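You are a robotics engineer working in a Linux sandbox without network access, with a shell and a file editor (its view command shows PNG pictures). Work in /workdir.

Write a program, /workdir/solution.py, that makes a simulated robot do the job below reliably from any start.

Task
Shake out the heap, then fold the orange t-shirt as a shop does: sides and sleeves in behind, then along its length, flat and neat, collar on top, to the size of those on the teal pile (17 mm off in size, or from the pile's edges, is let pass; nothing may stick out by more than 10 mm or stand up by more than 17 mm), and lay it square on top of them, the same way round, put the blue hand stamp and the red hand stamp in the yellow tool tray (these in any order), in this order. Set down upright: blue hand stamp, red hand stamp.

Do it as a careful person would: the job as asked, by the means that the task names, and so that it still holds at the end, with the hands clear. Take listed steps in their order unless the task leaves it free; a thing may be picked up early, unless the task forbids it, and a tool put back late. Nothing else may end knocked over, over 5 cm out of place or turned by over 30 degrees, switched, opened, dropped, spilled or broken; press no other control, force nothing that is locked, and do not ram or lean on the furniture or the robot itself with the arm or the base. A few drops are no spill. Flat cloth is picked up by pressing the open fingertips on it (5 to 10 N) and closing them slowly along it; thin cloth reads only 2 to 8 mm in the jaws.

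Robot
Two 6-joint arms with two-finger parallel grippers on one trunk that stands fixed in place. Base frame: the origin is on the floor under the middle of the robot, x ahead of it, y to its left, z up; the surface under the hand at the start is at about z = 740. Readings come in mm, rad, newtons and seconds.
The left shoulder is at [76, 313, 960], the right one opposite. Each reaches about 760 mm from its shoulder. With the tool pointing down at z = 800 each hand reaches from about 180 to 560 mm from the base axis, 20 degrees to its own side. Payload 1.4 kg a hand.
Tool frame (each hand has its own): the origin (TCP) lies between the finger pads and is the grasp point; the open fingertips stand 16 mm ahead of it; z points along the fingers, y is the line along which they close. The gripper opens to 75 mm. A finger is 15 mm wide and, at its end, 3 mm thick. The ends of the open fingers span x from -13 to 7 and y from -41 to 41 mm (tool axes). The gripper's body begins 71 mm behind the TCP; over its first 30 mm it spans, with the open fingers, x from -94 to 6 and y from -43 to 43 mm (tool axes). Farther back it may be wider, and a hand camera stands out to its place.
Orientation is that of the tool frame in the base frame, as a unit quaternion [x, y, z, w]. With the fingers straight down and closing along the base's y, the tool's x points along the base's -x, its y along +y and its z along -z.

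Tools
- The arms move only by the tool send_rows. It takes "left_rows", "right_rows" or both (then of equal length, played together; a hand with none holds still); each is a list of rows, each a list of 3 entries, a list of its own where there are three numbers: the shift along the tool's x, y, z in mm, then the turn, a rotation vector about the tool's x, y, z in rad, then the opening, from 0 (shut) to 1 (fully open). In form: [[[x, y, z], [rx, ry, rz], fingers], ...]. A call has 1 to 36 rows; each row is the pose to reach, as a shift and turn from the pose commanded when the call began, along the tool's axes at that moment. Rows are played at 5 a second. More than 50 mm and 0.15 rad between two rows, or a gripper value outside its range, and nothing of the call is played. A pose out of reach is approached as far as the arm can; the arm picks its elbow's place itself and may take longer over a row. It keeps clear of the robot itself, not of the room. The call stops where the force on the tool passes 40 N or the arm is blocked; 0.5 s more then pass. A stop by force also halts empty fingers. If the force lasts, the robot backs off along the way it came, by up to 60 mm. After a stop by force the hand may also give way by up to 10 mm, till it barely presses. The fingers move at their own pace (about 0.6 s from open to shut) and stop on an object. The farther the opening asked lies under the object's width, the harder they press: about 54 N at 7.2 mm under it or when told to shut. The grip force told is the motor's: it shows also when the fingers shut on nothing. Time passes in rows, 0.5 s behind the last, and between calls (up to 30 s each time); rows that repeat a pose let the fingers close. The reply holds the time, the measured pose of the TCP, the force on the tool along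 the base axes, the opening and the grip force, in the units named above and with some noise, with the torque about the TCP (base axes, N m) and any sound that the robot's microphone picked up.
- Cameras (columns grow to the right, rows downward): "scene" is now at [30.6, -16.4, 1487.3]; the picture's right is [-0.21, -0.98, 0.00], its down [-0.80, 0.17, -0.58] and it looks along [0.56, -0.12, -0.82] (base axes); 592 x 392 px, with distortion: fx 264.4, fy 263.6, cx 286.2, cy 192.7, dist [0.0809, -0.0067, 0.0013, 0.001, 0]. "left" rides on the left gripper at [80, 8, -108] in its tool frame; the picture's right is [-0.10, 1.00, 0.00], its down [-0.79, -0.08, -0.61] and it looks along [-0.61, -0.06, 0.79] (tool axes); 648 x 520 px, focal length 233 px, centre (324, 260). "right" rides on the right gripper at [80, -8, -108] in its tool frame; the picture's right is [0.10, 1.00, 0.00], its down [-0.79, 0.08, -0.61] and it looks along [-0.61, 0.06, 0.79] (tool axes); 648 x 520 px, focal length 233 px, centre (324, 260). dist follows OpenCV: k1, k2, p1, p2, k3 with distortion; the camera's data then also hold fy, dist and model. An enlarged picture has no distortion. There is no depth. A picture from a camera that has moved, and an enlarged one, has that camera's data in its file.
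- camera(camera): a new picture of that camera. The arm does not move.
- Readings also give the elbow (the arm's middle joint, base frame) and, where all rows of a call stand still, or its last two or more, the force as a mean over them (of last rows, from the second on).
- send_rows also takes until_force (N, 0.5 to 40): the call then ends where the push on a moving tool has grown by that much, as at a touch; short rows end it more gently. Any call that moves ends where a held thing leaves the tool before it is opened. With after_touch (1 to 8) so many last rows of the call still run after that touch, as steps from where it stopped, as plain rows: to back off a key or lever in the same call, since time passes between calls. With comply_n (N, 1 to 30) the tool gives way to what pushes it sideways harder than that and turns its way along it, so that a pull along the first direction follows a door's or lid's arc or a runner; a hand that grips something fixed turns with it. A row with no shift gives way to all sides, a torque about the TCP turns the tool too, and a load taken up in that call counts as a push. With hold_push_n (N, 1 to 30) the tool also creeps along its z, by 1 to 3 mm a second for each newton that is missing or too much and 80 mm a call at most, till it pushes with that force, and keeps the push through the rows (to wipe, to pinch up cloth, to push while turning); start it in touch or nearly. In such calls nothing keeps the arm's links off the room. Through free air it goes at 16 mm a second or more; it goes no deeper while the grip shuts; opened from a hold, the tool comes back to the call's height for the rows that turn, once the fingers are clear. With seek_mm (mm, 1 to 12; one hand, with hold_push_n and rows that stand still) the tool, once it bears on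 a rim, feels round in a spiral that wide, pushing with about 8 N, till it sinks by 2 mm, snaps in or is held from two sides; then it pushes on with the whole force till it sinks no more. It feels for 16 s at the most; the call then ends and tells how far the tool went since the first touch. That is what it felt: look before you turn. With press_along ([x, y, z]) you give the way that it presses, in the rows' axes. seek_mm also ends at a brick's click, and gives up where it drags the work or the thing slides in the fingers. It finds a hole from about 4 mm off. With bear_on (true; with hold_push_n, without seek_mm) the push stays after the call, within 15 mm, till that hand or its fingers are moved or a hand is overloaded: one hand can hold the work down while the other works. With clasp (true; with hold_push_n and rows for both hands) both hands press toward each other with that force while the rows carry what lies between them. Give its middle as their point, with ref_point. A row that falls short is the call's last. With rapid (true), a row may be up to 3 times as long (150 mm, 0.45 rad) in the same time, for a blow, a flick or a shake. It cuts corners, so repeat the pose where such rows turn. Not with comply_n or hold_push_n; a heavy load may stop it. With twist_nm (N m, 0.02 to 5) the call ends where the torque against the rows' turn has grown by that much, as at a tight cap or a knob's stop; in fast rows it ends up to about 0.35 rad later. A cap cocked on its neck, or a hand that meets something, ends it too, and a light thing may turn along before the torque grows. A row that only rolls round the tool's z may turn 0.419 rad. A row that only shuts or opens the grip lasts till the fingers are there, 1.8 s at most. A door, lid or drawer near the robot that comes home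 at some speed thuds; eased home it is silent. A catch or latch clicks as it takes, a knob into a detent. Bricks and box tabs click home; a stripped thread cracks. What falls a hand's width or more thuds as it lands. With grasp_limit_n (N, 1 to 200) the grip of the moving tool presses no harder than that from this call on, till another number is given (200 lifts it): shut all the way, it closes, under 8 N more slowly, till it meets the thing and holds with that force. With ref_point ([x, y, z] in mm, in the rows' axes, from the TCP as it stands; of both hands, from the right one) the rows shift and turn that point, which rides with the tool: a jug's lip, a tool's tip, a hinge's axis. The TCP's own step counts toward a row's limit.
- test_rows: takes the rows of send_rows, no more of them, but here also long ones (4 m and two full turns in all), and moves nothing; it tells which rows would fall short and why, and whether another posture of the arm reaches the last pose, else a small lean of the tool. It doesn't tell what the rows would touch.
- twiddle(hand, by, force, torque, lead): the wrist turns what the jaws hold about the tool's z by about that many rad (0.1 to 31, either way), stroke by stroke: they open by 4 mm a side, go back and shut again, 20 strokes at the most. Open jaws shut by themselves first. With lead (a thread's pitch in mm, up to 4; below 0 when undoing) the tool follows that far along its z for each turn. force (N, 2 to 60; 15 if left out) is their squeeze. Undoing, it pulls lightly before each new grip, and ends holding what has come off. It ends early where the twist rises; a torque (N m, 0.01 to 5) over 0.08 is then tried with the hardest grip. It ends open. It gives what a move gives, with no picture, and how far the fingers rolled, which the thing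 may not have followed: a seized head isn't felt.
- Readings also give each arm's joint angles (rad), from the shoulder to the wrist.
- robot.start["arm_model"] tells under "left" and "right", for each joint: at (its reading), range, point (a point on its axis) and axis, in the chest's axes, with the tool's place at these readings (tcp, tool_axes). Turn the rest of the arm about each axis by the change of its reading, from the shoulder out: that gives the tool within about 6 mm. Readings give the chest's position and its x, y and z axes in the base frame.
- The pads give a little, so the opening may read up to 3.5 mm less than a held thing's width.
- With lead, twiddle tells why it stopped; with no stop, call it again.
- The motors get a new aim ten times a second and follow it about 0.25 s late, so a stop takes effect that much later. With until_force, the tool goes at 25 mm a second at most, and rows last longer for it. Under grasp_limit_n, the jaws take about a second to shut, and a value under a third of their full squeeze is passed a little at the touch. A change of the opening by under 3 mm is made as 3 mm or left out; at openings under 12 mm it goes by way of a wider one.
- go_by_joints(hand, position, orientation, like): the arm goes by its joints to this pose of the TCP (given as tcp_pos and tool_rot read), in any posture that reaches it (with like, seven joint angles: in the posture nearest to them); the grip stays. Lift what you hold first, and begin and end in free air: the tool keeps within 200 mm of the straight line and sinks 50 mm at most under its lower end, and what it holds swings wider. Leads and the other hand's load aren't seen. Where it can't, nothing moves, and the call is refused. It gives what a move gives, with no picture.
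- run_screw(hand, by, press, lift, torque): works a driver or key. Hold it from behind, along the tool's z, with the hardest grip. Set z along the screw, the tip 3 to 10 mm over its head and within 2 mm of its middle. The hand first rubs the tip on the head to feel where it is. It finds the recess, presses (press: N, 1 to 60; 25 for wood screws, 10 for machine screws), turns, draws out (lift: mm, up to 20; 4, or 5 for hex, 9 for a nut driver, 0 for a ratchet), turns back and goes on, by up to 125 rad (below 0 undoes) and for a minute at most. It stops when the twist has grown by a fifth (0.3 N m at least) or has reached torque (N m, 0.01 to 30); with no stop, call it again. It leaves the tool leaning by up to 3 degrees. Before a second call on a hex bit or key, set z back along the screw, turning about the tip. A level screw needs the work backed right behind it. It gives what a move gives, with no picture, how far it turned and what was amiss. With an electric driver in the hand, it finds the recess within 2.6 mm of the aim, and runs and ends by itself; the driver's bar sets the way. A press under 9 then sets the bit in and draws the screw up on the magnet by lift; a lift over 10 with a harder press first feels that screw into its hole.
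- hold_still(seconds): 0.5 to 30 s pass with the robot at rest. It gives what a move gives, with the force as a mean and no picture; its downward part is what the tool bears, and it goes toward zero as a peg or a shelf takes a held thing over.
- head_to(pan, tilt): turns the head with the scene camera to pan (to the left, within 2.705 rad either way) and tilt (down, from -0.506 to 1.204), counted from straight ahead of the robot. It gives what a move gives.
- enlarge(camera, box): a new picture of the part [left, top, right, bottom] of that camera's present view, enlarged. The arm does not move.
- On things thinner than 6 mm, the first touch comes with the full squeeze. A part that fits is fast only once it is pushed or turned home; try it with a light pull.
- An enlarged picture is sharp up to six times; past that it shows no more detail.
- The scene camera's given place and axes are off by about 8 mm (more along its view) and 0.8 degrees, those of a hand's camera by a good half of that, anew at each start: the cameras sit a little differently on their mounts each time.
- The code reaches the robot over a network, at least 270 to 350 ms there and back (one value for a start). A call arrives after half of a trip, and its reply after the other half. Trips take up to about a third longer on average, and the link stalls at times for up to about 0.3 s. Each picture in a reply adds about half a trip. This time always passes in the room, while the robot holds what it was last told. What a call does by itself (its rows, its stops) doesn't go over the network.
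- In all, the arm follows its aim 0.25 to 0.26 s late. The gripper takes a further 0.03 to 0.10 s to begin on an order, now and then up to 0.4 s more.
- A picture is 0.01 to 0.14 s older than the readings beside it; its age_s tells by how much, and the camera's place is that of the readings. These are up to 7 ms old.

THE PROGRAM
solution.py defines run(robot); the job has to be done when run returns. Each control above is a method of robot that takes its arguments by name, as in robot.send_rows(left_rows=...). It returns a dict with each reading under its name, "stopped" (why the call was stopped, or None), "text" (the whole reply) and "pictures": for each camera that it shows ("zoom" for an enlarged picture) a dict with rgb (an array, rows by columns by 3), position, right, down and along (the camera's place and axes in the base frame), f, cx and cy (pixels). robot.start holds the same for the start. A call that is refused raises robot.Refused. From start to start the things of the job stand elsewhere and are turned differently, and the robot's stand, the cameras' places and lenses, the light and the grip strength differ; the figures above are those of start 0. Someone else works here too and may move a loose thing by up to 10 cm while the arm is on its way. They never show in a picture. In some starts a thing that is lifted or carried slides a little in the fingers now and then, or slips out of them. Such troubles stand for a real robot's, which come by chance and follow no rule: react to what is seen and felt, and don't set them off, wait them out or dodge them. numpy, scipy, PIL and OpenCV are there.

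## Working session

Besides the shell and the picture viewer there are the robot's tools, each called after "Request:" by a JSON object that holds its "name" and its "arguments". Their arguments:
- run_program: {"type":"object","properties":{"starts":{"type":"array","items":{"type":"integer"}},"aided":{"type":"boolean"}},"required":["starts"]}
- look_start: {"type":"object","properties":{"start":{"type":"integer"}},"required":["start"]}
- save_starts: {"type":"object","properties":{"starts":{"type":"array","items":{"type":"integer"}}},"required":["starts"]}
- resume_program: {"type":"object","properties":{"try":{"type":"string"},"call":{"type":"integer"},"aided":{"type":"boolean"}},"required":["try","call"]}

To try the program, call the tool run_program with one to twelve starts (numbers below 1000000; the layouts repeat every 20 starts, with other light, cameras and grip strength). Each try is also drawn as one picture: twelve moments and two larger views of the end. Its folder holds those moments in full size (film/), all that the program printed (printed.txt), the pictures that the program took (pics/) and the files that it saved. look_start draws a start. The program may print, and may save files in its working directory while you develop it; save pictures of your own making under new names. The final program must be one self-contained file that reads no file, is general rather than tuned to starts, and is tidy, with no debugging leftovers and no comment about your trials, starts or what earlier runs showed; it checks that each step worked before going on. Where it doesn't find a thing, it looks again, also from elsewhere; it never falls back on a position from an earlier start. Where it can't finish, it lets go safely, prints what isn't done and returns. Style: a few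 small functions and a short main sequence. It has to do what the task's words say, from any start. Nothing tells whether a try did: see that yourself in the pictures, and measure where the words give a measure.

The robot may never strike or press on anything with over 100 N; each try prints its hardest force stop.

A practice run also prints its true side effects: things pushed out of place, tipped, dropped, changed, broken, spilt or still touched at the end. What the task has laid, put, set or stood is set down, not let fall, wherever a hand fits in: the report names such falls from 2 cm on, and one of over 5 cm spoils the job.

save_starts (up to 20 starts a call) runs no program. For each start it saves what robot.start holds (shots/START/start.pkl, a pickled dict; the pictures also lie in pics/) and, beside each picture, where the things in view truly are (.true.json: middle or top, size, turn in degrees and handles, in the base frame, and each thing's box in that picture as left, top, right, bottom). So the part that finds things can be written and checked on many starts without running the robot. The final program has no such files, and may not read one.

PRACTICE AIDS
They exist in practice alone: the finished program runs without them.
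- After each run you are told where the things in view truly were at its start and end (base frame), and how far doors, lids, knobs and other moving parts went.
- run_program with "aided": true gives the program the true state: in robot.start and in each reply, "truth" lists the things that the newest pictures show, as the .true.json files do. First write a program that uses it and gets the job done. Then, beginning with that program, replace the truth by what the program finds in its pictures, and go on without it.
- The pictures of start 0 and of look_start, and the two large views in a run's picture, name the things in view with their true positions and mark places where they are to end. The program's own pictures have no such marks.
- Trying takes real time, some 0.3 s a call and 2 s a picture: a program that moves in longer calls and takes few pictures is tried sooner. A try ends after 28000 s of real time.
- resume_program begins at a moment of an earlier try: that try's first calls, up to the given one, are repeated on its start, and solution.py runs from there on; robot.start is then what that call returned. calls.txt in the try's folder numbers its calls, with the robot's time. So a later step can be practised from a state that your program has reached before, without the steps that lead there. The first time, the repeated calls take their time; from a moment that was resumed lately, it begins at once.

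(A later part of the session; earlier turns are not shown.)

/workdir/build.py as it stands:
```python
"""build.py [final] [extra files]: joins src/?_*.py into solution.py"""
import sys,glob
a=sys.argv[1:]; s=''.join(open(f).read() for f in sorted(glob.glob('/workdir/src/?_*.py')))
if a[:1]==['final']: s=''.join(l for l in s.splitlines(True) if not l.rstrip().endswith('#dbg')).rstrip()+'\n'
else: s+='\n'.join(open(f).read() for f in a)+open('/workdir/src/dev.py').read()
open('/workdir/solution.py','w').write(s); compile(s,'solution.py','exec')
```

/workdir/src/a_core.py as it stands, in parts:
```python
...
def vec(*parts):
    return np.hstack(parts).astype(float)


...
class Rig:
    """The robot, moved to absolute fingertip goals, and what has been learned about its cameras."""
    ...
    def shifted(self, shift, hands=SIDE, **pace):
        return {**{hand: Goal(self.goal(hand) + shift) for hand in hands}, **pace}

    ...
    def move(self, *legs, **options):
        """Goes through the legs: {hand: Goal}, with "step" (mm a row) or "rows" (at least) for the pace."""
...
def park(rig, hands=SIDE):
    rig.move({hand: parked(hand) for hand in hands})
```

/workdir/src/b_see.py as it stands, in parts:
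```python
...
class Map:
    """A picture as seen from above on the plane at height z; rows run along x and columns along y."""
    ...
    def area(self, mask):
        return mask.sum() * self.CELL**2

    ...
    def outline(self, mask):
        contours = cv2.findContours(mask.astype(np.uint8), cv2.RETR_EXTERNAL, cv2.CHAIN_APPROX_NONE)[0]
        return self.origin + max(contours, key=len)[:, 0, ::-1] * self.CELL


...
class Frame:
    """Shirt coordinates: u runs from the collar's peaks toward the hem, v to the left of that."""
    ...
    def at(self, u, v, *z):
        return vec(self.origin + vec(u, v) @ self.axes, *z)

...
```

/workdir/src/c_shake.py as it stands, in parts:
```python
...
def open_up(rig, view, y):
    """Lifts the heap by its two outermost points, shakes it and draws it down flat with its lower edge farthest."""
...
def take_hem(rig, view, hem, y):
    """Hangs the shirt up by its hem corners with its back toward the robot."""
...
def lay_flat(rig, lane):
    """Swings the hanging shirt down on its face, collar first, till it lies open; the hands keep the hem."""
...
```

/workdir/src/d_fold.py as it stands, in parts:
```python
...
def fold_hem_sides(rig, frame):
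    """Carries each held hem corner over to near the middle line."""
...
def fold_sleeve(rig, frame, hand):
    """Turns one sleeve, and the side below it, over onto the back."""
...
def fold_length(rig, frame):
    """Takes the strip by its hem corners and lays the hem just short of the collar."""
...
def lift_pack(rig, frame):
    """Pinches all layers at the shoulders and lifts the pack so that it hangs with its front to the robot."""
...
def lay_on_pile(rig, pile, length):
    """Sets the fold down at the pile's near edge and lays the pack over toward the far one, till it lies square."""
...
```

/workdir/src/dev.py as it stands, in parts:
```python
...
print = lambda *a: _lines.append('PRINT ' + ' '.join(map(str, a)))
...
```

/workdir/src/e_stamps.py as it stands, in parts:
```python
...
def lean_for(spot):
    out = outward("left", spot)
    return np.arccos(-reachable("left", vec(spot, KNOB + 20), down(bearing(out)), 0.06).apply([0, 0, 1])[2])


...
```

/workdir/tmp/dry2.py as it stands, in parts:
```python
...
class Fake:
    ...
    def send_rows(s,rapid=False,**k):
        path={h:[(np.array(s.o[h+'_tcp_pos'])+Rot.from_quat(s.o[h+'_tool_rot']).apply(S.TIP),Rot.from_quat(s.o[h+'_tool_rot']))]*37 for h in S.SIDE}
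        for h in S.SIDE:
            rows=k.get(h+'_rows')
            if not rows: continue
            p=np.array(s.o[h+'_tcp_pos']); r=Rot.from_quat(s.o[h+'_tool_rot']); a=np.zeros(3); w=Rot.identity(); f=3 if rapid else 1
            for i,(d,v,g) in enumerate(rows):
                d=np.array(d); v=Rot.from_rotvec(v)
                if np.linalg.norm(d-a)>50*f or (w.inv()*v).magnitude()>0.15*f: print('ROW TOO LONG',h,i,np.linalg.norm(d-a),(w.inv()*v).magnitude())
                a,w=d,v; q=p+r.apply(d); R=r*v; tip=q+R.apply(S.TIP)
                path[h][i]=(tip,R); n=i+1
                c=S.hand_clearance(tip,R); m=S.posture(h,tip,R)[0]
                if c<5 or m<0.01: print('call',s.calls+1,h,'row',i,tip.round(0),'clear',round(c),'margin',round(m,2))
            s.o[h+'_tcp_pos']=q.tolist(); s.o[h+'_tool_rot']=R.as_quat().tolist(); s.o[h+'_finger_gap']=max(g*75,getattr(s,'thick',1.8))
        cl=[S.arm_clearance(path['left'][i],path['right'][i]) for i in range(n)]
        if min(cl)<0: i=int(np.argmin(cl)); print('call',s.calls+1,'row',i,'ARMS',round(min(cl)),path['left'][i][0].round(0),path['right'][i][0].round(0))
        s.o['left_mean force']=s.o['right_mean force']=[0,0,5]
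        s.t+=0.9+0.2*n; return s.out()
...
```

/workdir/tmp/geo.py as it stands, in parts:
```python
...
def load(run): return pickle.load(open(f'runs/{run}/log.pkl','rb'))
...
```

View /workdir/start0/pics/000_scene.png

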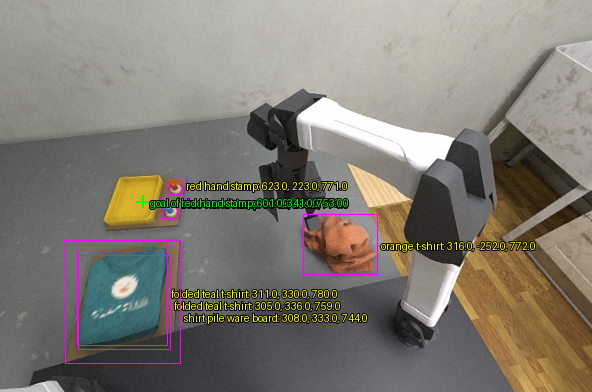

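```bash
cd /workdir && sed -i 's/return np.arccos(-reachable("left", vec(spot, KNOB + 20), down(bearing(out)), 0.06).apply(\[0, 0, 1\])\[2\])/return np.arccos(min(1, -reachable("left", vec(spot, KNOB + 20), down(bearing(out)), 0.06).apply([0, 0, 1])[2]))/' src/e_stamps.py && python3 build.py && cat > tmp/dry3.py <<'EOF'
"""kinematic check of the shirt paths with a made-up view"""
import sys; sys.path.insert(0,'/workdir/tmp'); sys.path.insert(0,'/workdir')
from dry2 import *
import cv2
def shape_view(poly,z=744):
    m=S.Map.__new__(S.Map); area=(100,900,-450,600); m.origin=S.vec(area[0],area[2]); m.z=z
    m.xy=np.stack(np.meshgrid(np.arange(*area[:2],1.5),np.arange(*area[2:],1.5),indexing='ij'),-1)
    mask=np.zeros(m.xy.shape[:2],np.uint8); cv2.fillPoly(mask,[((np.array(poly)-m.origin)/1.5)[:,::-1].astype(np.int32)],1)
    m.shape=mask>0; m.edge=m.outline(m.shape); m.middle=m.xy[m.shape].mean(0); return m
half=[(12,0),(0,50),(29,92),(104,240),(191,207),(179,164),(436,164)]
flat=half+[(u,-v) for u,v in half[::-1]]
strip=[(0,92),(436,92),(436,-92),(0,-92)]
packp=[(0,92),(228,92),(228,-92),(0,-92)]
S.draw=lambda *a,**k:None; S.tell=lambda:None
S.shift_seen=lambda *a,**k:(np.zeros(2),0.0)
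S.hand_picture=lambda *a:None
cur={}
S.look=lambda *a,**k:cur['v']
for n,py in ((0,330),(4,239),(5,397)):
    f=Fake(n); rig=S.Rig(f); S.park(rig); print('=== start',n)
    y=np.clip(py-370,-130,-55); lane=S.Frame(S.vec(230,y),np.arctan2(-15-y,420) if y>-100 else 0.15)
    def step(name,fn):
        c=f.calls; t=f.t; r=fn(); print('   ^',name,'calls',c+1,f.calls,'t',round(f.t-t)); return r
    heap=shape_view([(412,-203),(360,-154),(250,-250),(238,-307),(320,-340)])
    cur['v']=shape_view([(262,30),(578,30),(578,-200),(262,-200)])
    pr=iter([True,False,False,False,False]); S.shows_print=lambda *a:next(pr)
    step('open_up',lambda:S.open_up(rig,heap,max(y-25,-110)))
    hem=(S.vec(560,y-25+150),S.vec(560,y-25-150),S.vec(1,0))
    step('take_hem',lambda:S.take_hem(rig,heap,hem,y+10))
    cur['v']=shape_view([lane.at(*p) for p in flat])
    fr=step('lay',lambda:S.lay_flat(rig,lane))
    step('hem sides',lambda:S.fold_hem_sides(rig,fr))
    for h in S.SIDE: step('sleeve',lambda:S.fold_sleeve(rig,fr,h))
    cur['v']=shape_view([lane.at(*p) for p in strip])
    fr=step('length',lambda:S.fold_length(rig,fr))
    cur['v']=shape_view([lane.at(*p) for p in packp]); f.thick=7
    L=step('lift',lambda:S.lift_pack(rig,fr))
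    pile=S.Frame(S.vec(320+114,py),np.pi); cur['v']=shape_view([pile.at(*p) for p in packp])
    step('pile',lambda:S.lay_on_pile(rig,pile,L))
EOF
python3 tmp/dry3.py 2>&1 | cut -c1-160
```

```text
=== start 0
call 9 left row 5 [ 420. -121.  901.] clear 150 margin 0.01
call 9 left row 6 [426. -91. 927.] clear 153 margin -0.0
call 9 left row 7 [431. -61. 953.] clear 172 margin 0.0
call 9 left row 8 [437. -32. 979.] clear 199 margin -0.01
call 9 left row 9 [ 443.   -2. 1005.] clear 224 margin -0.02
call 9 left row 10 [ 446.   13. 1018.] clear 237 margin -0.09
call 9 left row 11 [ 449.   27. 1031.] clear 249 margin -0.11
call 9 left row 12 [ 439.   40. 1065.] clear 279 margin -0.15
call 9 left row 13 [ 429.   52. 1099.] clear 305 margin -0.17
call 9 left row 14 [ 420.   65. 1133.] clear 332 margin -0.19
call 9 left row 15 [ 410.   77. 1167.] clear 353 margin -0.18
call 9 left row 16 [ 400.   90. 1201.] clear 377 margin -0.18
call 10 left row 0 [ 400.  105. 1201.] clear 376 margin -0.19
call 10 left row 1 [ 400.  105. 1201.] clear 376 margin -0.19
call 11 left row 0 [ 400.  120. 1201.] clear 378 margin -0.22
call 11 left row 1 [ 400.  120. 1201.] clear 378 margin -0.22
call 12 left row 0 [ 400.  135. 1201.] clear 378 margin -0.23
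call 12 left row 1 [ 400.  135. 1201.] clear 378 margin -0.23
call 13 left row 0 [ 400.  150. 1201.] clear 378 margin -0.24
call 13 left row 1 [ 400.  150. 1201.] clear 378 margin -0.24
call 14 left row 0 [ 460.  150. 1201.] clear 366 margin -0.09
call 14 left row 1 [ 340.  150. 1201.] clear 381 margin -0.09
call 14 left row 2 [ 460.  150. 1201.] clear 366 margin -0.09
call 14 left row 3 [ 340.  150. 1201.] clear 381 margin -0.09
call 14 left row 4 [ 460.  150. 1201.] clear 366 margin -0.09
call 14 left row 5 [ 340.  150. 1201.] clear 381 margin -0.09
call 14 left row 6 [ 400.  150. 1201.] clear 378 margin -0.24
call 14 left row 7 [ 400.  150. 1201.] clear 378 margin -0.24
call 14 left row 8 [ 400.  150. 1201.] clear 378 margin -0.24
call 14 left row 9 [ 400.  150. 1201.] clear 378 margin -0.24
call 15 left row 0 [ 407.  110. 1184.] clear 367 margin -0.21
call 15 left row 1 [ 413.   70. 1168.] clear 354 margin -0.17
call 15 left row 2 [ 420.   30. 1151.] clear 335 margin -0.09
call 15 left row 3 [ 409.   23. 1147.] clear 338 margin -0.12
call 15 left row 4 [ 397.   16. 1143.] clear 340 margin -0.15
call 15 left row 5 [ 374.    3. 1135.] clear 331 margin -0.2
call 15 left row 6 [ 351.  -11. 1127.] clear 321 margin -0.23
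call 15 left row 7 [ 328.  -25. 1119.] clear 313 margin -0.16
call 15 left row 8 [ 305.  -39. 1111.] clear 307 margin -0.11
call 24 left row 4 [553.  33. 898.] clear 220 margin 0.01
call 24 left row 5 [546.  38. 921.] clear 244 margin 0.01
call 24 left row 6 [539.  43. 943.] clear 262 margin -0.0
call 24 left row 7 [532.  48. 966.] clear 250 margin 0.01
call 24 left row 8 [526.  53. 989.] clear 240 margin -0.01
call 24 left row 9 [ 519.   58. 1012.] clear 229 margin -0.02
call 24 left row 10 [ 512.   63. 1034.] clear 236 margin -0.0
call 24 left row 11 [ 493.   67. 1063.] clear 264 margin -0.03
call 24 left row 12 [ 475.   72. 1091.] clear 286 margin -0.06
call 24 left row 13 [ 456.   76. 1119.] clear 312 margin -0.11
call 24 left row 14 [ 437.   81. 1148.] clear 335 margin -0.14
call 24 left row 15 [ 419.   85. 1176.] clear 356 margin -0.15
call 24 left row 16 [ 400.   90. 1204.] clear 377 margin -0.17
call 24 right row 10 [ 288. -129. 1023.] clear 253 margin 0.01
call 24 right row 13 [ 344. -189. 1108.] clear 325 margin 0.01
call 24 right row 14 [ 363. -210. 1136.] clear 340 margin 0.0
call 24 right row 15 [ 381. -230. 1165.] clear 355 margin -0.01
call 24 right row 16 [ 400. -250. 1193.] clear 369 margin -0.01
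call 25 left row 0 [ 400.  105. 1204.] clear 377 margin -0.18
call 25 left row 1 [ 400.  105. 1204.] clear 377 margin -0.18
call 25 right row 0 [ 400. -265. 1193.] clear 370 margin -0.01
call 25 right row 1 [ 400. -265. 1193.] clear 370 margin -0.01
call 26 left row 0 [ 400.  120. 1204.] clear 379 margin -0.21
call 26 left row 1 [ 400.  120. 1204.] clear 379 margin -0.21
call 26 right row 0 [ 400. -280. 1193.] clear 370 margin -0.01
call 26 right row 1 [ 400. -280. 1193.] clear 370 margin -0.01
call 27 left row 0 [ 400.  135. 1204.] clear 379 margin -0.22
call 27 left row 1 [ 400.  135. 1204.] clear 379 margin -0.22
call 27 right row 0 [ 400. -295. 1193.] clear 370 margin -0.01
call 27 right row 1 [ 400. -295. 1193.] clear 370 margin -0.01
call 28 left row 0 [ 400.  150. 1204.] clear 378 margin -0.18
call 28 left row 1 [ 400.  150. 1204.] clear 378 margin -0.18
call 28 right row 0 [ 400. -310. 1193.] clear 371 margin -0.0
call 28 right row 1 [ 400. -310. 1193.] clear 371 margin -0.0
call 29 left row 0 [ 460.  150. 1204.] clear 366 margin -0.07
call 29 left row 1 [ 340.  150. 1204.] clear 382 margin -0.07
call 29 left row 2 [ 460.  150. 1204.] clear 366 margin -0.07
call 29 left row 3 [ 340.  150. 1204.] clear 382 margin -0.07
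call 29 left row 4 [ 460.  150. 1204.] clear 366 margin -0.07
call 29 left row 5 [ 340.  150. 1204.] clear 382 margin -0.07
call 29 left row 6 [ 400.  150. 1204.] clear 378 margin -0.18
call 29 left row 7 [ 400.  150. 1204.] clear 378 margin -0.18
call 29 left row 8 [ 400.  150. 1204.] clear 378 margin -0.18
call 29 left row 9 [ 400.  150. 1204.] clear 378 margin -0.18
call 29 right row 0 [ 460. -310. 1193.] clear 365 margin -0.04
call 29 right row 1 [ 340. -310. 1193.] clear 371 margin -0.0
call 29 right row 2 [ 460. -310. 1193.] clear 365 margin -0.04
call 29 right row 3 [ 340. -310. 1193.] clear 371 margin -0.0
call 29 right row 4 [ 460. -310. 1193.] clear 365 margin -0.04
call 29 right row 5 [ 340. -310. 1193.] clear 371 margin -0.0
call 29 right row 6 [ 400. -310. 1193.] clear 371 margin -0.0
call 29 right row 7 [ 400. -310. 1193.] clear 371 margin -0.0
call 29 right row 8 [ 400. -310. 1193.] clear 371 margin -0.0
call 29 right row 9 [ 400. -310. 1193.] clear 371 margin -0.0
call 30 left row 0 [ 444.  150. 1196.] clear 367 margin -0.14
call 30 left row 1 [ 488.  150. 1188.] clear 347 margin -0.02
call 30 left row 2 [ 532.  150. 1180.] clear 330 margin -0.03
call 30 left row 3 [ 576.  150. 1172.] clear 310 margin -0.03
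call 30 left row 4 [ 620.  150. 1164.] clear 288 margin -0.01
call 30 left row 5 [ 600.  150. 1134.] clear 278 margin -0.02
call 30 left row 6 [ 580.  150. 1104.] clear 269 margin -0.03
call 30 left row 7 [ 560.  150. 1074.] clear 256 margin -0.01
call 30 left row 8 [ 544.  150. 1059.] clear 253 margin -0.01
call 30 left row 9 [ 527.  150. 1044.] clear 250 margin -0.01
call 30 left row 10 [ 511.  150. 1029.] clear 246 margin -0.05
call 30 left row 11 [ 494.  150. 1014.] clear 242 margin -0.08
call 30 left row 12 [478. 150. 999.] clear 236 margin -0.07
call 30 left row 13 [461. 150. 984.] clear 229 margin -0.07
call 30 left row 14 [429. 150. 954.] clear 209 margin 0.0
call 30 right row 0 [ 444. -310. 1185.] clear 363 margin -0.01
call 30 right row 1 [ 488. -310. 1177.] clear 349 margin 0.0
call 30 right row 11 [ 494. -310. 1003.] clear 240 margin -0.01
call 30 right row 12 [ 478. -310.  988.] clear 232 margin 0.0
   ^ open_up calls 2 31 t 78
call 39 left row 5 [476.  68. 944.] clear 187 margin 0.01
call 39 left row 6 [450.  70. 973.] clear 215 margin -0.09
call 39 left row 7 [ 425.   73. 1003.] clear 234 margin -0.08
call 39 left row 8 [ 400.   75. 1032.] clear 258 margin -0.07
call 39 left row 9 [ 388.   75. 1074.] clear 294 margin -0.05
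call 39 left row 10 [ 377.   75. 1116.] clear 326 margin -0.04
call 39 left row 11 [ 365.   75. 1157.] clear 353 margin -0.06
call 39 left row 12 [ 353.   75. 1199.] clear 379 margin -0.11
call 39 left row 13 [ 342.   75. 1241.] clear 401 margin -0.16
call 39 left row 14 [ 330.   75. 1282.] clear 424 margin -0.13
call 39 right row 6 [ 450. -184.  967.] clear 218 margin -0.0
call 39 right row 7 [ 425. -174.  998.] clear 229 margin -0.04
call 39 right row 8 [ 400. -165. 1029.] clear 259 margin -0.03
call 39 right row 9 [ 388. -165. 1071.] clear 297 margin -0.03
call 39 right row 10 [ 377. -165. 1113.] clear 326 margin -0.02
call 39 right row 11 [ 365. -165. 1154.] clear 352 margin -0.05
call 39 right row 12 [ 353. -165. 1196.] clear 375 margin -0.06
call 39 right row 13 [ 342. -165. 1238.] clear 397 margin -0.07
call 39 right row 14 [ 330. -165. 1279.] clear 419 margin -0.12
call 40 left row 0 [ 330.   90. 1282.] clear 426 margin -0.16
call 40 left row 1 [ 330.   90. 1282.] clear 426 margin -0.16
call 40 right row 0 [ 330. -180. 1279.] clear 418 margin -0.12
call 40 right row 1 [ 330. -180. 1279.] clear 418 margin -0.12
call 41 left row 0 [ 330.  105. 1282.] clear 425 margin -0.18
call 41 left row 1 [ 330.  105. 1282.] clear 425 margin -0.18
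call 41 right row 0 [ 330. -195. 1279.] clear 415 margin -0.05
call 41 right row 1 [ 330. -195. 1279.] clear 415 margin -0.05
call 42 left row 0 [ 390.  105. 1282.] clear 414 margin -0.04
call 42 left row 1 [ 270.  105. 1282.] clear 428 margin -0.11
call 42 left row 2 [ 390.  105. 1282.] clear 414 margin -0.04
call 42 left row 3 [ 270.  105. 1282.] clear 428 margin -0.11
call 42 left row 4 [ 390.  105. 1282.] clear 414 margin -0.04
call 42 left row 5 [ 270.  105. 1282.] clear 428 margin -0.11
call 42 left row 6 [ 330.  105. 1282.] clear 425 margin -0.18
call 42 left row 7 [ 330.  105. 1282.] clear 425 margin -0.18
call 42 left row 8 [ 330.  105. 1282.] clear 425 margin -0.18
call 42 left row 9 [ 330.  105. 1282.] clear 425 margin -0.18
call 42 right row 0 [ 390. -195. 1279.] clear 414 margin -0.13
call 42 right row 1 [ 270. -195. 1279.] clear 413 margin -0.05
call 42 right row 2 [ 390. -195. 1279.] clear 414 margin -0.13
call 42 right row 3 [ 270. -195. 1279.] clear 413 margin -0.05
call 42 right row 4 [ 390. -195. 1279.] clear 414 margin -0.13
call 42 right row 5 [ 270. -195. 1279.] clear 413 margin -0.05
call 42 right row 6 [ 330. -195. 1279.] clear 415 margin -0.05
call 42 right row 7 [ 330. -195. 1279.] clear 415 margin -0.05
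call 42 right row 8 [ 330. -195. 1279.] clear 415 margin -0.05
call 42 right row 9 [ 330. -195. 1279.] clear 415 margin -0.05
   ^ take_hem calls 32 42 t 25
call 43 left row 0 [ 358.  108. 1277.] clear 419 margin -0.13
call 43 left row 1 [ 385.  110. 1272.] clear 410 margin -0.07
call 43 left row 2 [ 385.  110. 1272.] clear 410 margin -0.07
call 43 left row 3 [ 385.  110. 1272.] clear 410 margin -0.07
call 43 left row 4 [ 290.  101. 1252.] clear 411 margin -0.08
call 43 left row 5 [ 196.   92. 1232.] clear 406 margin -0.04
call 43 left row 6 [ 253.   98. 1162.] clear 364 margin -0.04
call 43 left row 7 [ 310.  103. 1092.] clear 312 margin -0.03
call 43 left row 8 [ 381.  110. 1030.] clear 258 margin -0.05
call 43 left row 9 [452. 117. 967.] clear 214 margin -0.03
call 43 right row 0 [ 372. -192. 1274.] clear 412 margin -0.11
call 43 right row 1 [ 413. -188. 1269.] clear 404 margin -0.08
call 43 right row 2 [ 413. -188. 1269.] clear 404 margin -0.08
call 43 right row 3 [ 413. -188. 1269.] clear 404 margin -0.08
call 43 right row 4 [ 319. -197. 1249.] clear 399 margin -0.04
call 43 right row 5 [ 224. -206. 1229.] clear 375 margin -0.0
call 43 right row 6 [ 282. -201. 1159.] clear 350 margin -0.0
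call 43 right row 7 [ 339. -195. 1089.] clear 314 margin -0.03
call 43 right row 8 [ 410. -189. 1027.] clear 256 margin -0.02
call 43 right row 9 [ 481. -182.  964.] clear 210 margin -0.05
   ^ lay calls 43 43 t 4
call 45 left row 12 [523. 131. 934.] clear 225 margin 0.01
call 45 left row 13 [510. 149. 937.] clear 219 margin -0.03
call 47 right row 12 [ 505. -170.  940.] clear 216 margin -0.04
   ^ hem sides calls 44 47 t 15
   ^ sleeve calls 48 53 t 17
   ^ sleeve calls 54 59 t 16
call 68 right row 4 [ 316. -135.  841.] clear 110 margin -0.0
call 68 right row 5 [ 322. -136.  867.] clear 136 margin -0.01
   ^ length calls 60 68 t 29
   ^ lift calls 69 76 t 21
call 77 left row 4 [ 359.  195. 1057.] clear 259 margin 0.01
call 77 right row 2 [ 382.   -6. 1056.] clear 255 margin 0.01
call 80 left row 24 [349. 466. 974.] clear 185 margin 0.01
   ^ pile calls 77 80 t 17
=== start 4
call 9 left row 6 [ 426. -106.  927.] clear 150 margin 0.0
call 9 left row 7 [431. -80. 953.] clear 167 margin -0.0
call 9 left row 8 [437. -54. 979.] clear 192 margin 0.0
call 9 left row 9 [ 443.  -28. 1005.] clear 217 margin -0.0
call 9 left row 10 [ 449.   -3. 1031.] clear 242 margin -0.04
call 9 left row 11 [ 439.   10. 1065.] clear 271 margin -0.08
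call 9 left row 12 [ 429.   22. 1099.] clear 298 margin -0.1
call 9 left row 13 [ 420.   35. 1133.] clear 324 margin -0.12
call 9 left row 14 [ 410.   47. 1167.] clear 351 margin -0.14
call 9 left row 15 [ 400.   60. 1201.] clear 372 margin -0.12
call 10 left row 0 [ 400.   75. 1201.] clear 374 margin -0.15
call 10 left row 1 [ 400.   75. 1201.] clear 374 margin -0.15
call 11 left row 0 [ 400.   90. 1201.] clear 377 margin -0.18
call 11 left row 1 [ 400.   90. 1201.] clear 377 margin -0.18
call 12 left row 0 [ 400.  105. 1201.] clear 376 margin -0.19
call 12 left row 1 [ 400.  105. 1201.] clear 376 margin -0.19
call 13 left row 0 [ 400.  120. 1201.] clear 378 margin -0.22
call 13 left row 1 [ 400.  120. 1201.] clear 378 margin -0.22
call 14 left row 0 [ 460.  120. 1201.] clear 363 margin -0.06
call 14 left row 1 [ 340.  120. 1201.] clear 382 margin -0.1
call 14 left row 2 [ 460.  120. 1201.] clear 363 margin -0.06
call 14 left row 3 [ 340.  120. 1201.] clear 382 margin -0.1
call 14 left row 4 [ 460.  120. 1201.] clear 363 margin -0.06
call 14 left row 5 [ 340.  120. 1201.] clear 382 margin -0.1
call 14 left row 6 [ 400.  120. 1201.] clear 378 margin -0.22
call 14 left row 7 [ 400.  120. 1201.] clear 378 margin -0.22
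call 14 left row 8 [ 400.  120. 1201.] clear 378 margin -0.22
call 14 left row 9 [ 400.  120. 1201.] clear 378 margin -0.22
call 15 left row 0 [ 407.   90. 1184.] clear 365 margin -0.18
call 15 left row 1 [ 413.   60. 1168.] clear 352 margin -0.15
call 15 left row 2 [ 420.   30. 1151.] clear 335 margin -0.09
call 15 left row 3 [ 409.   23. 1147.] clear 338 margin -0.12
call 15 left row 4 [ 397.   16. 1143.] clear 340 margin -0.15
call 15 left row 5 [ 374.    3. 1135.] clear 331 margin -0.2
call 15 left row 6 [ 351.  -11. 1127.] clear 321 margin -0.23
call 15 left row 7 [ 328.  -25. 1119.] clear 313 margin -0.16
call 15 left row 8 [ 305.  -39. 1111.] clear 307 margin -0.11
call 24 left row 5 [546.  26. 921.] clear 242 margin 0.01
call 24 left row 7 [532.  29. 966.] clear 249 margin -0.01
call 24 left row 8 [526.  30. 989.] clear 238 margin -0.01
call 24 left row 9 [ 519.   31. 1012.] clear 226 margin 0.01
call 24 left row 10 [ 512.   33. 1034.] clear 230 margin -0.01
call 24 left row 11 [ 493.   37. 1063.] clear 256 margin -0.01
call 24 left row 12 [ 475.   42. 1091.] clear 281 margin -0.02
call 24 left row 13 [ 456.   46. 1119.] clear 307 margin -0.05
call 24 left row 14 [ 437.   51. 1148.] clear 330 margin -0.08
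call 24 left row 15 [ 419.   55. 1176.] clear 351 margin -0.1
call 24 left row 16 [ 400.   60. 1204.] clear 373 margin -0.11
call 24 right row 13 [ 344. -219. 1108.] clear 325 margin 0.01
call 24 right row 14 [ 363. -240. 1136.] clear 340 margin 0.0
call 24 right row 15 [ 381. -260. 1165.] clear 355 margin -0.0
< truncated lines 250-374 >
....11
call 43 right row 5 [ 327. -267. 1249.] clear 399 margin -0.04
call 43 right row 6 [ 233. -281. 1229.] clear 370 margin -0.01
call 43 right row 7 [ 289. -273. 1159.] clear 349 margin -0.02
call 43 right row 8 [ 346. -264. 1089.] clear 313 margin -0.02
call 43 right row 9 [ 417. -253. 1026.] clear 256 margin -0.03
call 43 right row 10 [ 487. -243.  964.] clear 210 margin -0.0
   ^ lay calls 43 43 t 4
call 45 left row 9 [562.  24. 926.] clear 243 margin 0.0
call 45 left row 10 [550.  43. 929.] clear 236 margin 0.01
call 45 left row 14 [502. 119. 940.] clear 209 margin -0.01
call 45 left row 15 [490. 138. 943.] clear 205 margin -0.12
   ^ hem sides calls 44 47 t 15
   ^ sleeve calls 48 53 t 18
   ^ sleeve calls 54 59 t 16
call 67 right row 18 [ 349. -196.  820.] clear 120 margin -0.01
call 67 right row 19 [ 342. -197.  818.] clear 113 margin -0.13
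call 67 right row 20 [ 334. -198.  812.] clear 105 margin -0.2
call 67 right row 21 [ 325. -198.  806.] clear 98 margin -0.27
call 67 right row 22 [ 325. -198.  806.] clear 98 margin -0.27
call 68 right row 0 [ 325. -198.  806.] clear 98 margin -0.27
call 68 right row 1 [ 322. -200.  808.] clear 94 margin -0.27
call 68 right row 2 [ 318. -202.  811.] clear 90 margin -0.28
call 68 right row 3 [ 314. -204.  814.] clear 86 margin -0.28
call 68 right row 4 [ 320. -205.  840.] clear 109 margin -0.29
call 68 right row 5 [ 327. -206.  866.] clear 135 margin -0.29
call 68 right row 6 [ 332. -209.  882.] clear 152 margin -0.19
call 68 right row 7 [ 337. -211.  899.] clear 148 margin -0.07
   ^ length calls 60 68 t 29
call 76 left row 9 [ 389.  -39. 1065.] clear 261 margin 0.01
   ^ lift calls 69 76 t 21
call 77 left row 7 [ 336.  212. 1057.] clear 260 margin 0.01
call 77 left row 8 [ 329.  243. 1057.] clear 257 margin 0.01
call 77 left row 9 [ 323.  275. 1056.] clear 256 margin 0.0
call 77 left row 11 [ 292.  306. 1050.] clear 249 margin 0.0
call 77 left row 13 [ 245.  306. 1040.] clear 234 margin 0.01
call 78 left row 0 [ 214.  306. 1017.] clear 210 margin 0.01
call 78 left row 1 [ 208.  306. 1000.] clear 202 margin 0.01
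call 78 left row 2 [ 208.  306. 1000.] clear 202 margin 0.01
call 79 left row 0 [215. 306. 995.] clear 203 margin 0.01
call 79 left row 1 [222. 306. 991.] clear 199 margin 0.0
call 79 left row 11 [371. 306. 841.] clear 141 margin 0.01
call 80 left row 5 [424. 313. 862.] clear 177 margin 0.01
call 80 left row 8 [428. 332. 967.] clear 203 margin 0.01
call 80 left row 19 [374. 389. 974.] clear 188 margin 0.01
call 80 left row 20 [369. 395. 974.] clear 190 margin 0.0
call 80 left row 21 [364. 400. 975.] clear 193 margin 0.0
call 80 left row 22 [359. 405. 976.] clear 196 margin 0.01
   ^ pile calls 77 80 t 17
=== start 5
call 9 left row 5 [ 420. -121.  901.] clear 150 margin 0.01
call 9 left row 6 [426. -91. 927.] clear 153 margin -0.0
call 9 left row 7 [431. -61. 953.] clear 172 margin 0.0
call 9 left row 8 [437. -32. 979.] clear 199 margin -0.01
call 9 left row 9 [ 443.   -2. 1005.] clear 224 margin -0.02
call 9 left row 10 [ 446.   13. 1018.] clear 237 margin -0.09
call 9 left row 11 [ 449.   27. 1031.] clear 249 margin -0.11
call 9 left row 12 [ 439.   40. 1065.] clear 279 margin -0.15
call 9 left row 13 [ 429.   52. 1099.] clear 305 margin -0.17
call 9 left row 14 [ 420.   65. 1133.] clear 332 margin -0.19
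call 9 left row 15 [ 410.   77. 1167.] clear 353 margin -0.18
call 9 left row 16 [ 400.   90. 1201.] clear 377 margin -0.18
call 10 left row 0 [ 400.  105. 1201.] clear 376 margin -0.19
call 10 left row 1 [ 400.  105. 1201.] clear 376 margin -0.19
call 11 left row 0 [ 400.  120. 1201.] clear 378 margin -0.22
call 11 left row 1 [ 400.  120. 1201.] clear 378 margin -0.22
call 12 left row 0 [ 400.  135. 1201.] clear 378 margin -0.23
call 12 left row 1 [ 400.  135. 1201.] clear 378 margin -0.23
call 13 left row 0 [ 400.  150. 1201.] clear 378 margin -0.24
call 13 left row 1 [ 400.  150. 1201.] clear 378 margin -0.24
call 14 left row 0 [ 460.  150. 1201.] clear 366 margin -0.09
call 14 left row 1 [ 340.  150. 1201.] clear 381 margin -0.09
call 14 left row 2 [ 460.  150. 1201.] clear 366 margin -0.09
call 14 left row 3 [ 340.  150. 1201.] clear 381 margin -0.09
call 14 left row 4 [ 460.  150. 1201.] clear 366 margin -0.09
call 14 left row 5 [ 340.  150. 1201.] clear 381 margin -0.09
call 14 left row 6 [ 400.  150. 1201.] clear 378 margin -0.24
call 14 left row 7 [ 400.  150. 1201.] clear 378 margin -0.24
call 14 left row 8 [ 400.  150. 1201.] clear 378 margin -0.24
call 14 left row 9 [ 400.  150. 1201.] clear 378 margin -0.24
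call 15 left row 0 [ 407.  110. 1184.] clear 367 margin -0.21
call 15 left row 1 [ 413.   70. 1168.] clear 354 margin -0.17
call 15 left row 2 [ 420.   30. 1151.] clear 335 margin -0.09
call 15 left row 3 [ 409.   23. 1147.] clear 338 margin -0.12
call 15 left row 4 [ 397.   16. 1143.] clear 340 margin -0.15
call 15 left row 5 [ 374.    3. 1135.] clear 331 margin -0.2
call 15 left row 6 [ 351.  -11. 1127.] clear 321 margin -0.23
call 15 left row 7 [ 328.  -25. 1119.] clear 313 margin -0.16
call 15 left row 8 [ 305.  -39. 1111.] clear 307 margin -0.11
call 24 left row 4 [553.  33. 898.] clear 220 margin 0.01
call 24 left row 5 [546.  38. 921.] clear 244 margin 0.01
call 24 left row 6 [539.  43. 943.] clear 262 margin -0.0
call 24 left row 7 [532.  48. 966.] clear 250 margin 0.01
call 24 left row 8 [526.  53. 989.] clear 240 margin -0.01
call 24 left row 9 [ 519.   58. 1012.] clear 229 margin -0.02
call 24 left row 10 [ 512.   63. 1034.] clear 236 margin -0.0
call 24 left row 11 [ 493.   67. 1063.] clear 264 margin -0.03
call 24 left row 12 [ 475.   72. 1091.] clear 286 margin -0.06
call 24 left row 13 [ 456.   76. 1119.] clear 312 margin -0.11
call 24 left row 14 [ 437.   81. 1148.] clear 335 margin -0.14
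call 24 left row 15 [ 419.   85. 1176.] clear 356 margin -0.15
call 24 left row 16 [ 400.   90. 1204.] clear 377 margin -0.17
call 24 right row 10 [ 288. -129. 1023.] clear 253 margin 0.01
call 24 right row 13 [ 344. -189. 1108.] clear 325 margin 0.01
call 24 right row 14 [ 363. -210. 1136.] clear 340 margin 0.0
call 24 right row 15 [ 381. -230. 1165.] clear 355 margin -0.01
call 24 right row 16 [ 400. -250. 1193.] clear 369 margin -0.01
call 25 left row 0 [ 400.  105. 1204.] clear 377 margin -0.18
call 25 left row 1 [ 400.  105. 1204.] clear 377 margin -0.18
call 25 right row 0 [ 400. -265. 1193.] clear 370 margin -0.01
call 25 right row 1 [ 400. -265. 1193.] clear 370 margin -0.01
call 26 left row 0 [ 400.  120. 1204.] clear 379 margin -0.21
call 26 left row 1 [ 400.  120. 1204.] clear 379 margin -0.21
call 26 right row 0 [ 400. -280. 1193.] clear 370 margin -0.01
call 26 right row 1 [ 400. -280. 1193.] clear 370 margin -0.01
call 27 left row 0 [ 400.  135. 1204.] clear 379 margin -0.22
call 27 left row 1 [ 400.  135. 1204.] clear 379 margin -0.22
call 27 right row 0 [ 400. -295. 1193.] clear 370 margin -0.01
call 27 right row 1 [ 400. -295. 1193.] clear 370 margin -0.01
call 28 left row 0 [ 400.  150. 1204.] clear 378 margin -0.18
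call 28 left row 1 [ 400.  150. 1204.] clear 378 margin -0.18
call 28 right row 0 [ 400. -310. 1193.] clear 371 margin -0.0
call 28 right row 1 [ 400. -310. 1193.] clear 371 margin -0.0
call 29 left row 0 [ 460.  150. 1204.] clear 366 margin -0.07
call 29 left row 1 [ 340.  150. 1204.] clear 382 margin -0.07
call 29 left row 2 [ 460.  150. 1204.] clear 366 margin -0.07
call 29 left row 3 [ 340.  150. 1204.] clear 382 margin -0.07
call 29 left row 4 [ 460.  150. 1204.] clear 366 margin -0.07
call 29 left row 5 [ 340.  150. 1204.] clear 382 margin -0.07
call 29 left row 6 [ 400.  150. 1204.] clear 378 margin -0.18
call 29 left row 7 [ 400.  150. 1204.] clear 378 margin -0.18
call 29 left row 8 [ 400.  150. 1204.] clear 378 margin -0.18
call 29 left row 9 [ 400.  150. 1204.] clear 378 margin -0.18
call 29 right row 0 [ 460. -310. 1193.] clear 365 margin -0.04
call 29 right row 1 [ 340. -310. 1193.] clear 371 margin -0.0
call 29 right row 2 [ 460. -310. 1193.] clear 365 margin -0.04
call 29 right row 3 [ 340. -310. 1193.] clear 371 margin -0.0
call 29 right row 4 [ 460. -310. 1193.] clear 365 margin -0.04
call 29 right row 5 [ 340. -310. 1193.] clear 371 margin -0.0
call 29 right row 6 [ 400. -310. 1193.] clear 371 margin -0.0
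call 29 right row 7 [ 400. -310. 1193.] clear 371 margin -0.0
call 29 right row 8 [ 400. -310. 1193.] clear 371 margin -0.0
call 29 right row 9 [ 400. -310. 1193.] clear 371 margin -0.0
call 30 left row 0 [ 444.  150. 1196.] clear 367 margin -0.14
call 30 left row 1 [ 488.  150. 1188.] clear 347 margin -0.02
call 30 left row 2 [ 532.  150. 1180.] clear 330 margin -0.03
call 30 left row 3 [ 576.  150. 1172.] clear 310 margin -0.03
call 30 left row 4 [ 620.  150. 1164.] clear 288 margin -0.01
call 30 left row 5 [ 600.  150. 1134.] clear 278 margin -0.02
call 30 left row 6 [ 580.  150. 1104.] clear 269 margin -0.03
call 30 left row 7 [ 560.  150. 1074.] clear 256 margin -0.01
call 30 left row 8 [ 544.  150. 1059.] clear 253 margin -0.01
call 30 left row 9 [ 527.  150. 1044.] clear 250 margin -0.01
call 30 left row 10 [ 511.  150. 1029.] clear 246 margin -0.05
call 30 left row 11 [ 494.  150. 1014.] clear 242 margin -0.08
call 30 left row 12 [478. 150. 999.] clear 236 margin -0.07
call 30 left row 13 [461. 150. 984.] clear 229 margin -0.07
call 30 left row 14 [429. 150. 954.] clear 209 margin 0.0
call 30 right row 0 [ 444. -310. 1185.] clear 363 margin -0.01
call 30 right row 1 [ 488. -310. 1177.] clear 349 margin 0.0
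call 30 right row 11 [ 494. -310. 1003.] clear 240 margin -0.01
call 30 right row 12 [ 478. -310.  988.] clear 232 margin 0.0
   ^ open_up calls 2 31 t 78
call 39 left row 5 [476.  68. 944.] clear 187 margin 0.01
call 39 left row 6 [450.  70. 973.] clear 215 margin -0.09
call 39 left row 7 [ 425.   73. 1003.] clear 234 margin -0.08
call 39 left row 8 [ 400.   75. 1032.] clear 258 margin -0.07
call 39 left row 9 [ 388.   75. 1074.] clear 294 margin -0.05
call 39 left row 10 [ 377.   75. 1116.] clear 326 margin -0.04
call 39 left row 11 [ 365.   75. 1157.] clear 353 margin -0.06
call 39 left row 12 [ 353.   75. 1199.] clear 379 margin -0.11
call 39 left row 13 [ 342.   75. 1241.] clear 401 margin -0.16
call 39 left row 14 [ 330.   75. 1282.] clear 424 margin -0.13
call 39 right row 6 [ 450. -184.  967.] clear 218 margin -0.0
call 39 right row 7 [ 425. -174.  998.] clear 229 margin -0.04
call 39 right row 8 [ 400. -165. 1029.] clear 259 margin -0.03
call 39 right row 9 [ 388. -165. 1071.] clear 297 margin -0.03
call 39 right row 10 [ 377. -165. 1113.] clear 326 margin -0.02
call 39 right row 11 [ 365. -165. 1154.] clear 352 margin -0.05
call 39 right row 12 [ 353. -165. 1196.] clear 375 margin -0.06
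call 39 right row 13 [ 342. -165. 1238.] clear 397 margin -0.07
call 39 right row 14 [ 330. -165. 1279.] clear 419 margin -0.12
call 40 left row 0 [ 330.   90. 1282.] clear 426 margin -0.16
call 40 left row 1 [ 330.   90. 1282.] clear 426 margin -0.16
call 40 right row 0 [ 330. -180. 1279.] clear 418 margin -0.12
call 40 right row 1 [ 330. -180. 1279.] clear 418 margin -0.12
call 41 left row 0 [ 330.  105. 1282.] clear 425 margin -0.18
call 41 left row 1 [ 330.  105. 1282.] clear 425 margin -0.18
call 41 right row 0 [ 330. -195. 1279.] clear 415 margin -0.05
call 41 right row 1 [ 330. -195. 1279.] clear 415 margin -0.05
call 42 left row 0 [ 390.  105. 1282.] clear 414 margin -0.04
call 42 left row 1 [ 270.  105. 1282.] clear 428 margin -0.11
call 42 left row 2 [ 390.  105. 1282.] clear 414 margin -0.04
call 42 left row 3 [ 270.  105. 1282.] clear 428 margin -0.11
call 42 left row 4 [ 390.  105. 1282.] clear 414 margin -0.04
call 42 left row 5 [ 270.  105. 1282.] clear 428 margin -0.11
call 42 left row 6 [ 330.  105. 1282.] clear 425 margin -0.18
call 42 left row 7 [ 330.  105. 1282.] clear 425 margin -0.18
call 42 left row 8 [ 330.  105. 1282.] clear 425 margin -0.18
call 42 left row 9 [ 330.  105. 1282.] clear 425 margin -0.18
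call 42 right row 0 [ 390. -195. 1279.] clear 414 margin -0.13
call 42 right row 1 [ 270. -195. 1279.] clear 413 margin -0.05
call 42 right row 2 [ 390. -195. 1279.] clear 414 margin -0.13
call 42 right row 3 [ 270. -195. 1279.] clear 413 margin -0.05
call 42 right row 4 [ 390. -195. 1279.] clear 414 margin -0.13
call 42 right row 5 [ 270. -195. 1279.] clear 413 margin -0.05
call 42 right row 6 [ 330. -195. 1279.] clear 415 margin -0.05
call 42 right row 7 [ 330. -195. 1279.] clear 415 margin -0.05
call 42 right row 8 [ 330. -195. 1279.] clear 415 margin -0.05
call 42 right row 9 [ 330. -195. 1279.] clear 415 margin -0.05
   ^ take_hem calls 32 42 t 25
call 43 left row 0 [ 358.  108. 1277.] clear 419 margin -0.13
call 43 left row 1 [ 385.  110. 1272.] clear 410 margin -0.07
call 43 left row 2 [ 385.  110. 1272.] clear 410 margin -0.07
call 43 left row 3 [ 385.  110. 1272.] clear 410 margin -0.07
call 43 left row 4 [ 290.  101. 1252.] clear 411 margin -0.08
call 43 left row 5 [ 196.   92. 1232.] clear 406 margin -0.04
call 43 left row 6 [ 253.   98. 1162.] clear 364 margin -0.04
call 43 left row 7 [ 310.  103. 1092.] clear 312 margin -0.03
call 43 left row 8 [ 381.  110. 1030.] clear 258 margin -0.05
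call 43 left row 9 [452. 117. 967.] clear 214 margin -0.03
call 43 right row 0 [ 372. -192. 1274.] clear 412 margin -0.11
call 43 right row 1 [ 413. -188. 1269.] clear 404 margin -0.08
call 43 right row 2 [ 413. -188. 1269.] clear 404 margin -0.08
call 43 right row 3 [ 413. -188. 1269.] clear 404 margin -0.08
call 43 right row 4 [ 319. -197. 1249.] clear 399 margin -0.04
call 43 right row 5 [ 224. -206. 1229.] clear 375 margin -0.0
call 43 right row 6 [ 282. -201. 1159.] clear 350 margin -0.0
call 43 right row 7 [ 339. -195. 1089.] clear 314 margin -0.03
call 43 right row 8 [ 410. -189. 1027.] clear 256 margin -0.02
call 43 right row 9 [ 481. -182.  964.] clear 210 margin -0.05
   ^ lay calls 43 43 t 4
call 45 left row 12 [523. 131. 934.] clear 225 margin 0.01
call 45 left row 13 [510. 149. 937.] clear 219 margin -0.03
call 47 right row 12 [ 505. -170.  940.] clear 216 margin -0.04
   ^ hem sides calls 44 47 t 15
   ^ sleeve calls 48 53 t 17
   ^ sleeve calls 54 59 t 16
call 68 right row 4 [ 316. -135.  841.] clear 110 margin -0.0
call 68 right row 5 [ 322. -136.  867.] clear 136 margin -0.01
   ^ length calls 60 68 t 29
   ^ lift calls 69 76 t 21
call 77 left row 4 [ 364.  195. 1058.] clear 259 margin 0.01
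call 77 left row 9 [ 334.  363. 1054.] clear 258 margin 0.01
call 77 left row 11 [ 322.  430. 1053.] clear 260 margin 0.01
call 80 left row 19 [388. 497. 969.] clear 196 margin 0.01
call 80 left row 20 [384. 498. 970.] clear 195 margin 0.01
call 80 left row 28 [339. 505. 975.] clear 189 margin 0.01
call 80 right row 2 [400. 330. 821.] clear 5 margin 0.04
call 80 right row 3 [406. 330. 821.] clear -1 margin 0.05
call 80 right row 4 [412. 330. 821.] clear -6 margin 0.04
call 80 right row 5 [423. 330. 821.] clear -6 margin 0.02
   ^ pile calls 77 81 t 20
```

```bash
cd /workdir && python3 - <<'EOF'
import re
s=open('tmp/dry2.py').read()
s=s.replace("""                if c<5 or m<0.01: print('call',s.calls+1,h,'row',i,tip.round(0),'clear',round(c),'margin',round(m,2))""",
"""                if c<5 or m<0.0: bad.append((round(m,2),round(c),h,i,tip.round(0)))""")
s=s.replace("""        for h in S.SIDE:
            rows=k.get""","""        bad=[]
        for h in S.SIDE:
            rows=k.get""")
s=s.replace("""        cl=[S.arm""","""        if bad: print('call',s.calls+1,len(bad),'rows; worst',min(bad,key=lambda b:min(b[0],b[1]/100)))
        cl=[S.arm""")
open('tmp/dry2.py','w').write(s)
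s=open('tmp/dry3.py').read()
s=s.replace("cur={}","""cur={}
def _press(self,hand,*legs,force=3): self.move(*legs)
def _touch(self,hand,force=3): self.move(self.shifted(S.vec(0,0,-8),[hand]))
S.Rig.press=_press; S.Rig.touch_down=_touch""")
open('tmp/dry3.py','w').write(s)
EOF
python3 tmp/dry3.py 2>&1 | cut -c1-160 | head -70
```

```text
=== start 0
call 15 1 rows; worst (np.float64(0.74), 0, 'left', 20, array([260.,  30., 760.]))
call 16 2 rows; worst (np.float64(0.74), 0, 'left', 0, array([260.,  30., 760.]))
   ^ open_up calls 2 31 t 71
   ^ take_hem calls 32 42 t 22
   ^ lay calls 43 43 t 4
   ^ hem sides calls 44 47 t 15
   ^ sleeve calls 48 53 t 16
   ^ sleeve calls 54 59 t 14
call 68 2 rows; worst (np.float64(-0.01), 97, 'right', 5, array([ 322., -136.,  828.]))
   ^ length calls 60 68 t 26
   ^ lift calls 69 76 t 18
   ^ pile calls 77 80 t 17
=== start 4
call 15 1 rows; worst (np.float64(0.74), 0, 'left', 20, array([260.,  30., 760.]))
call 16 2 rows; worst (np.float64(0.74), 0, 'left', 0, array([260.,  30., 760.]))
   ^ open_up calls 2 31 t 71
   ^ take_hem calls 32 42 t 22
   ^ lay calls 43 43 t 4
   ^ hem sides calls 44 47 t 15
   ^ sleeve calls 48 53 t 17
   ^ sleeve calls 54 59 t 14
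call 67 5 rows; worst (np.float64(-0.27), 75, 'right', 21, array([ 325., -198.,  768.]))
call 68 8 rows; worst (np.float64(-0.29), 93, 'right', 4, array([ 320., -205.,  802.]))
   ^ length calls 60 68 t 26
   ^ lift calls 69 76 t 18
   ^ pile calls 77 80 t 17
=== start 5
call 15 1 rows; worst (np.float64(0.74), 0, 'left', 20, array([260.,  30., 760.]))
call 16 2 rows; worst (np.float64(0.74), 0, 'left', 0, array([260.,  30., 760.]))
   ^ open_up calls 2 31 t 71
   ^ take_hem calls 32 42 t 22
   ^ lay calls 43 43 t 4
   ^ hem sides calls 44 47 t 15
   ^ sleeve calls 48 53 t 16
   ^ sleeve calls 54 59 t 14
call 68 2 rows; worst (np.float64(-0.01), 97, 'right', 5, array([ 322., -136.,  828.]))
   ^ length calls 60 68 t 26
   ^ lift calls 69 76 t 18
call 79 2 rows; worst (np.float64(0.05), -7, 'right', 18, array([378., 330., 802.]))
call 80 5 rows; worst (np.float64(0.03), -25, 'right', 3, array([412., 330., 802.]))
   ^ pile calls 77 81 t 20
```

```bash
cd /workdir && python3 -c "
import json,glob
for n in range(20):
    T={}
    for f in sorted(glob.glob(f'shots/{n}/pics/*.true.json'),reverse=True):
        for k in json.load(open(f))['things']: T.setdefault(k['name'],k)
    g=lambda w,k='centre':[ (t[k][:2],t['yaw']) for nm,t in T.items() if w in nm]
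    print(n,g('teal'),g('blue'),g('red'),g('tray','top'))
" | sed 's/\.0//g'
```

```text
0 [([311, 330], -91)] [([534, 236], -99)] [([623, 223], -99)] [([601, 341], -99)]Traceback (most recent call last):
  File "<string>", line 8, in <module>
    print(n,g('teal'),g('blue'),g('red'),g('tray','top'))
                                         ~^^^^^^^^^^^^^^
  File "<string>", line 7, in <lambda>
    g=lambda w,k='centre':[ (t[k][:2],t['yaw']) for nm,t in T.items() if w in nm]
                             ~^^^
KeyError: 'top'
```

```bash
cd /workdir && python3 -c "
import json,glob
for n in range(20):
    T={}
    for f in sorted(glob.glob(f'shots/{n}/pics/*.true.json'),reverse=True):
        for k in json.load(open(f))['things']: T.setdefault(k['name'],k)
    g=lambda w,k='centre':[ (t.get('top',t.get('centre'))[:2],t.get('yaw')) for nm,t in T.items() if w in nm][:1]
    print(n,g('teal'),g('blue'),g('red'),g('tray','top'))
" | sed 's/\.0//g'
```

```text
0 [([311, 330], -91)] [([534, 236], -99)] [([623, 223], -99)] [([601, 341], -99)]
1 [([318, 314], -88)] [([525, 250], -90)] [([615, 250], -90)] [([575, 363], -90)]
2 [([322, 345], -95)] [([523, 226], -94)] [([613, 220], -94)] [([580, 336], -94)]
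3 [([325, 346], -94)] [([531, 246], -89)] [([621, 247], -89)] [([580, 360], -89)]
4 [([316, 239], -86)] [([533, 258], -105)] [([620, 235], -105)] [([610, 355], -105)]
5 [([337, 397], -89)] [([529, 245], -100)] [([618, 229], -100)] [([599, 347], -100)]
6 [([323, 333], -83)] [([531, 224], -95)] [([621, 217], -95)] [([590, 333], -95)]
7 [([321, 343], -88)] [([531, 243], -94)] [([621, 237], -94)] [([589, 352], -94)]
8 [([321, 344], -88)] [([525, 250], -90)] [([615, 250], -90)] [([575, 363], -90)]
9 [([313, 332], -86)] [([523, 226], -86)] [([612, 233], -86)] [([564, 343], -86)]
10 [([330, 329], -90)] [([528, 260], -112)] [([611, 226], -112)] [([617, 345], -112)]
11 [([311, 311], -87)] [([532, 234], -89)] [([622, 236], -89)] [([580, 348], -89)]
12 [([323, 328], -91)] [([522, 244], -96)] [([611, 234], -96)] [([583, 351], -96)]
13 [([322, 321], -80)] [([525, 250], -90)] [([615, 250], -90)] [([575, 363], -90)]
14 [([326, 373], -86)] [([528, 251], -92)] [([618, 248], -92)] [([582, 362], -92)]
15 [([328, 289], -88)] [([531, 266], -112)] [([614, 232], -112)] [([621, 352], -112)]
16 [([319, 312], -94)] [([525, 250], -90)] [([615, 250], -90)] [([575, 363], -90)]
17 [([334, 369], -87)] [([525, 250], -90)] [([615, 250], -90)] [([575, 363], -90)]
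18 [([324, 314], -87)] [([531, 231], -87)] [([621, 235], -87)] [([576, 347], -87)]
19 [([319, 343], -96)] [([532, 223], -95)] [([622, 216], -95)] [([591, 332], -95)]
```

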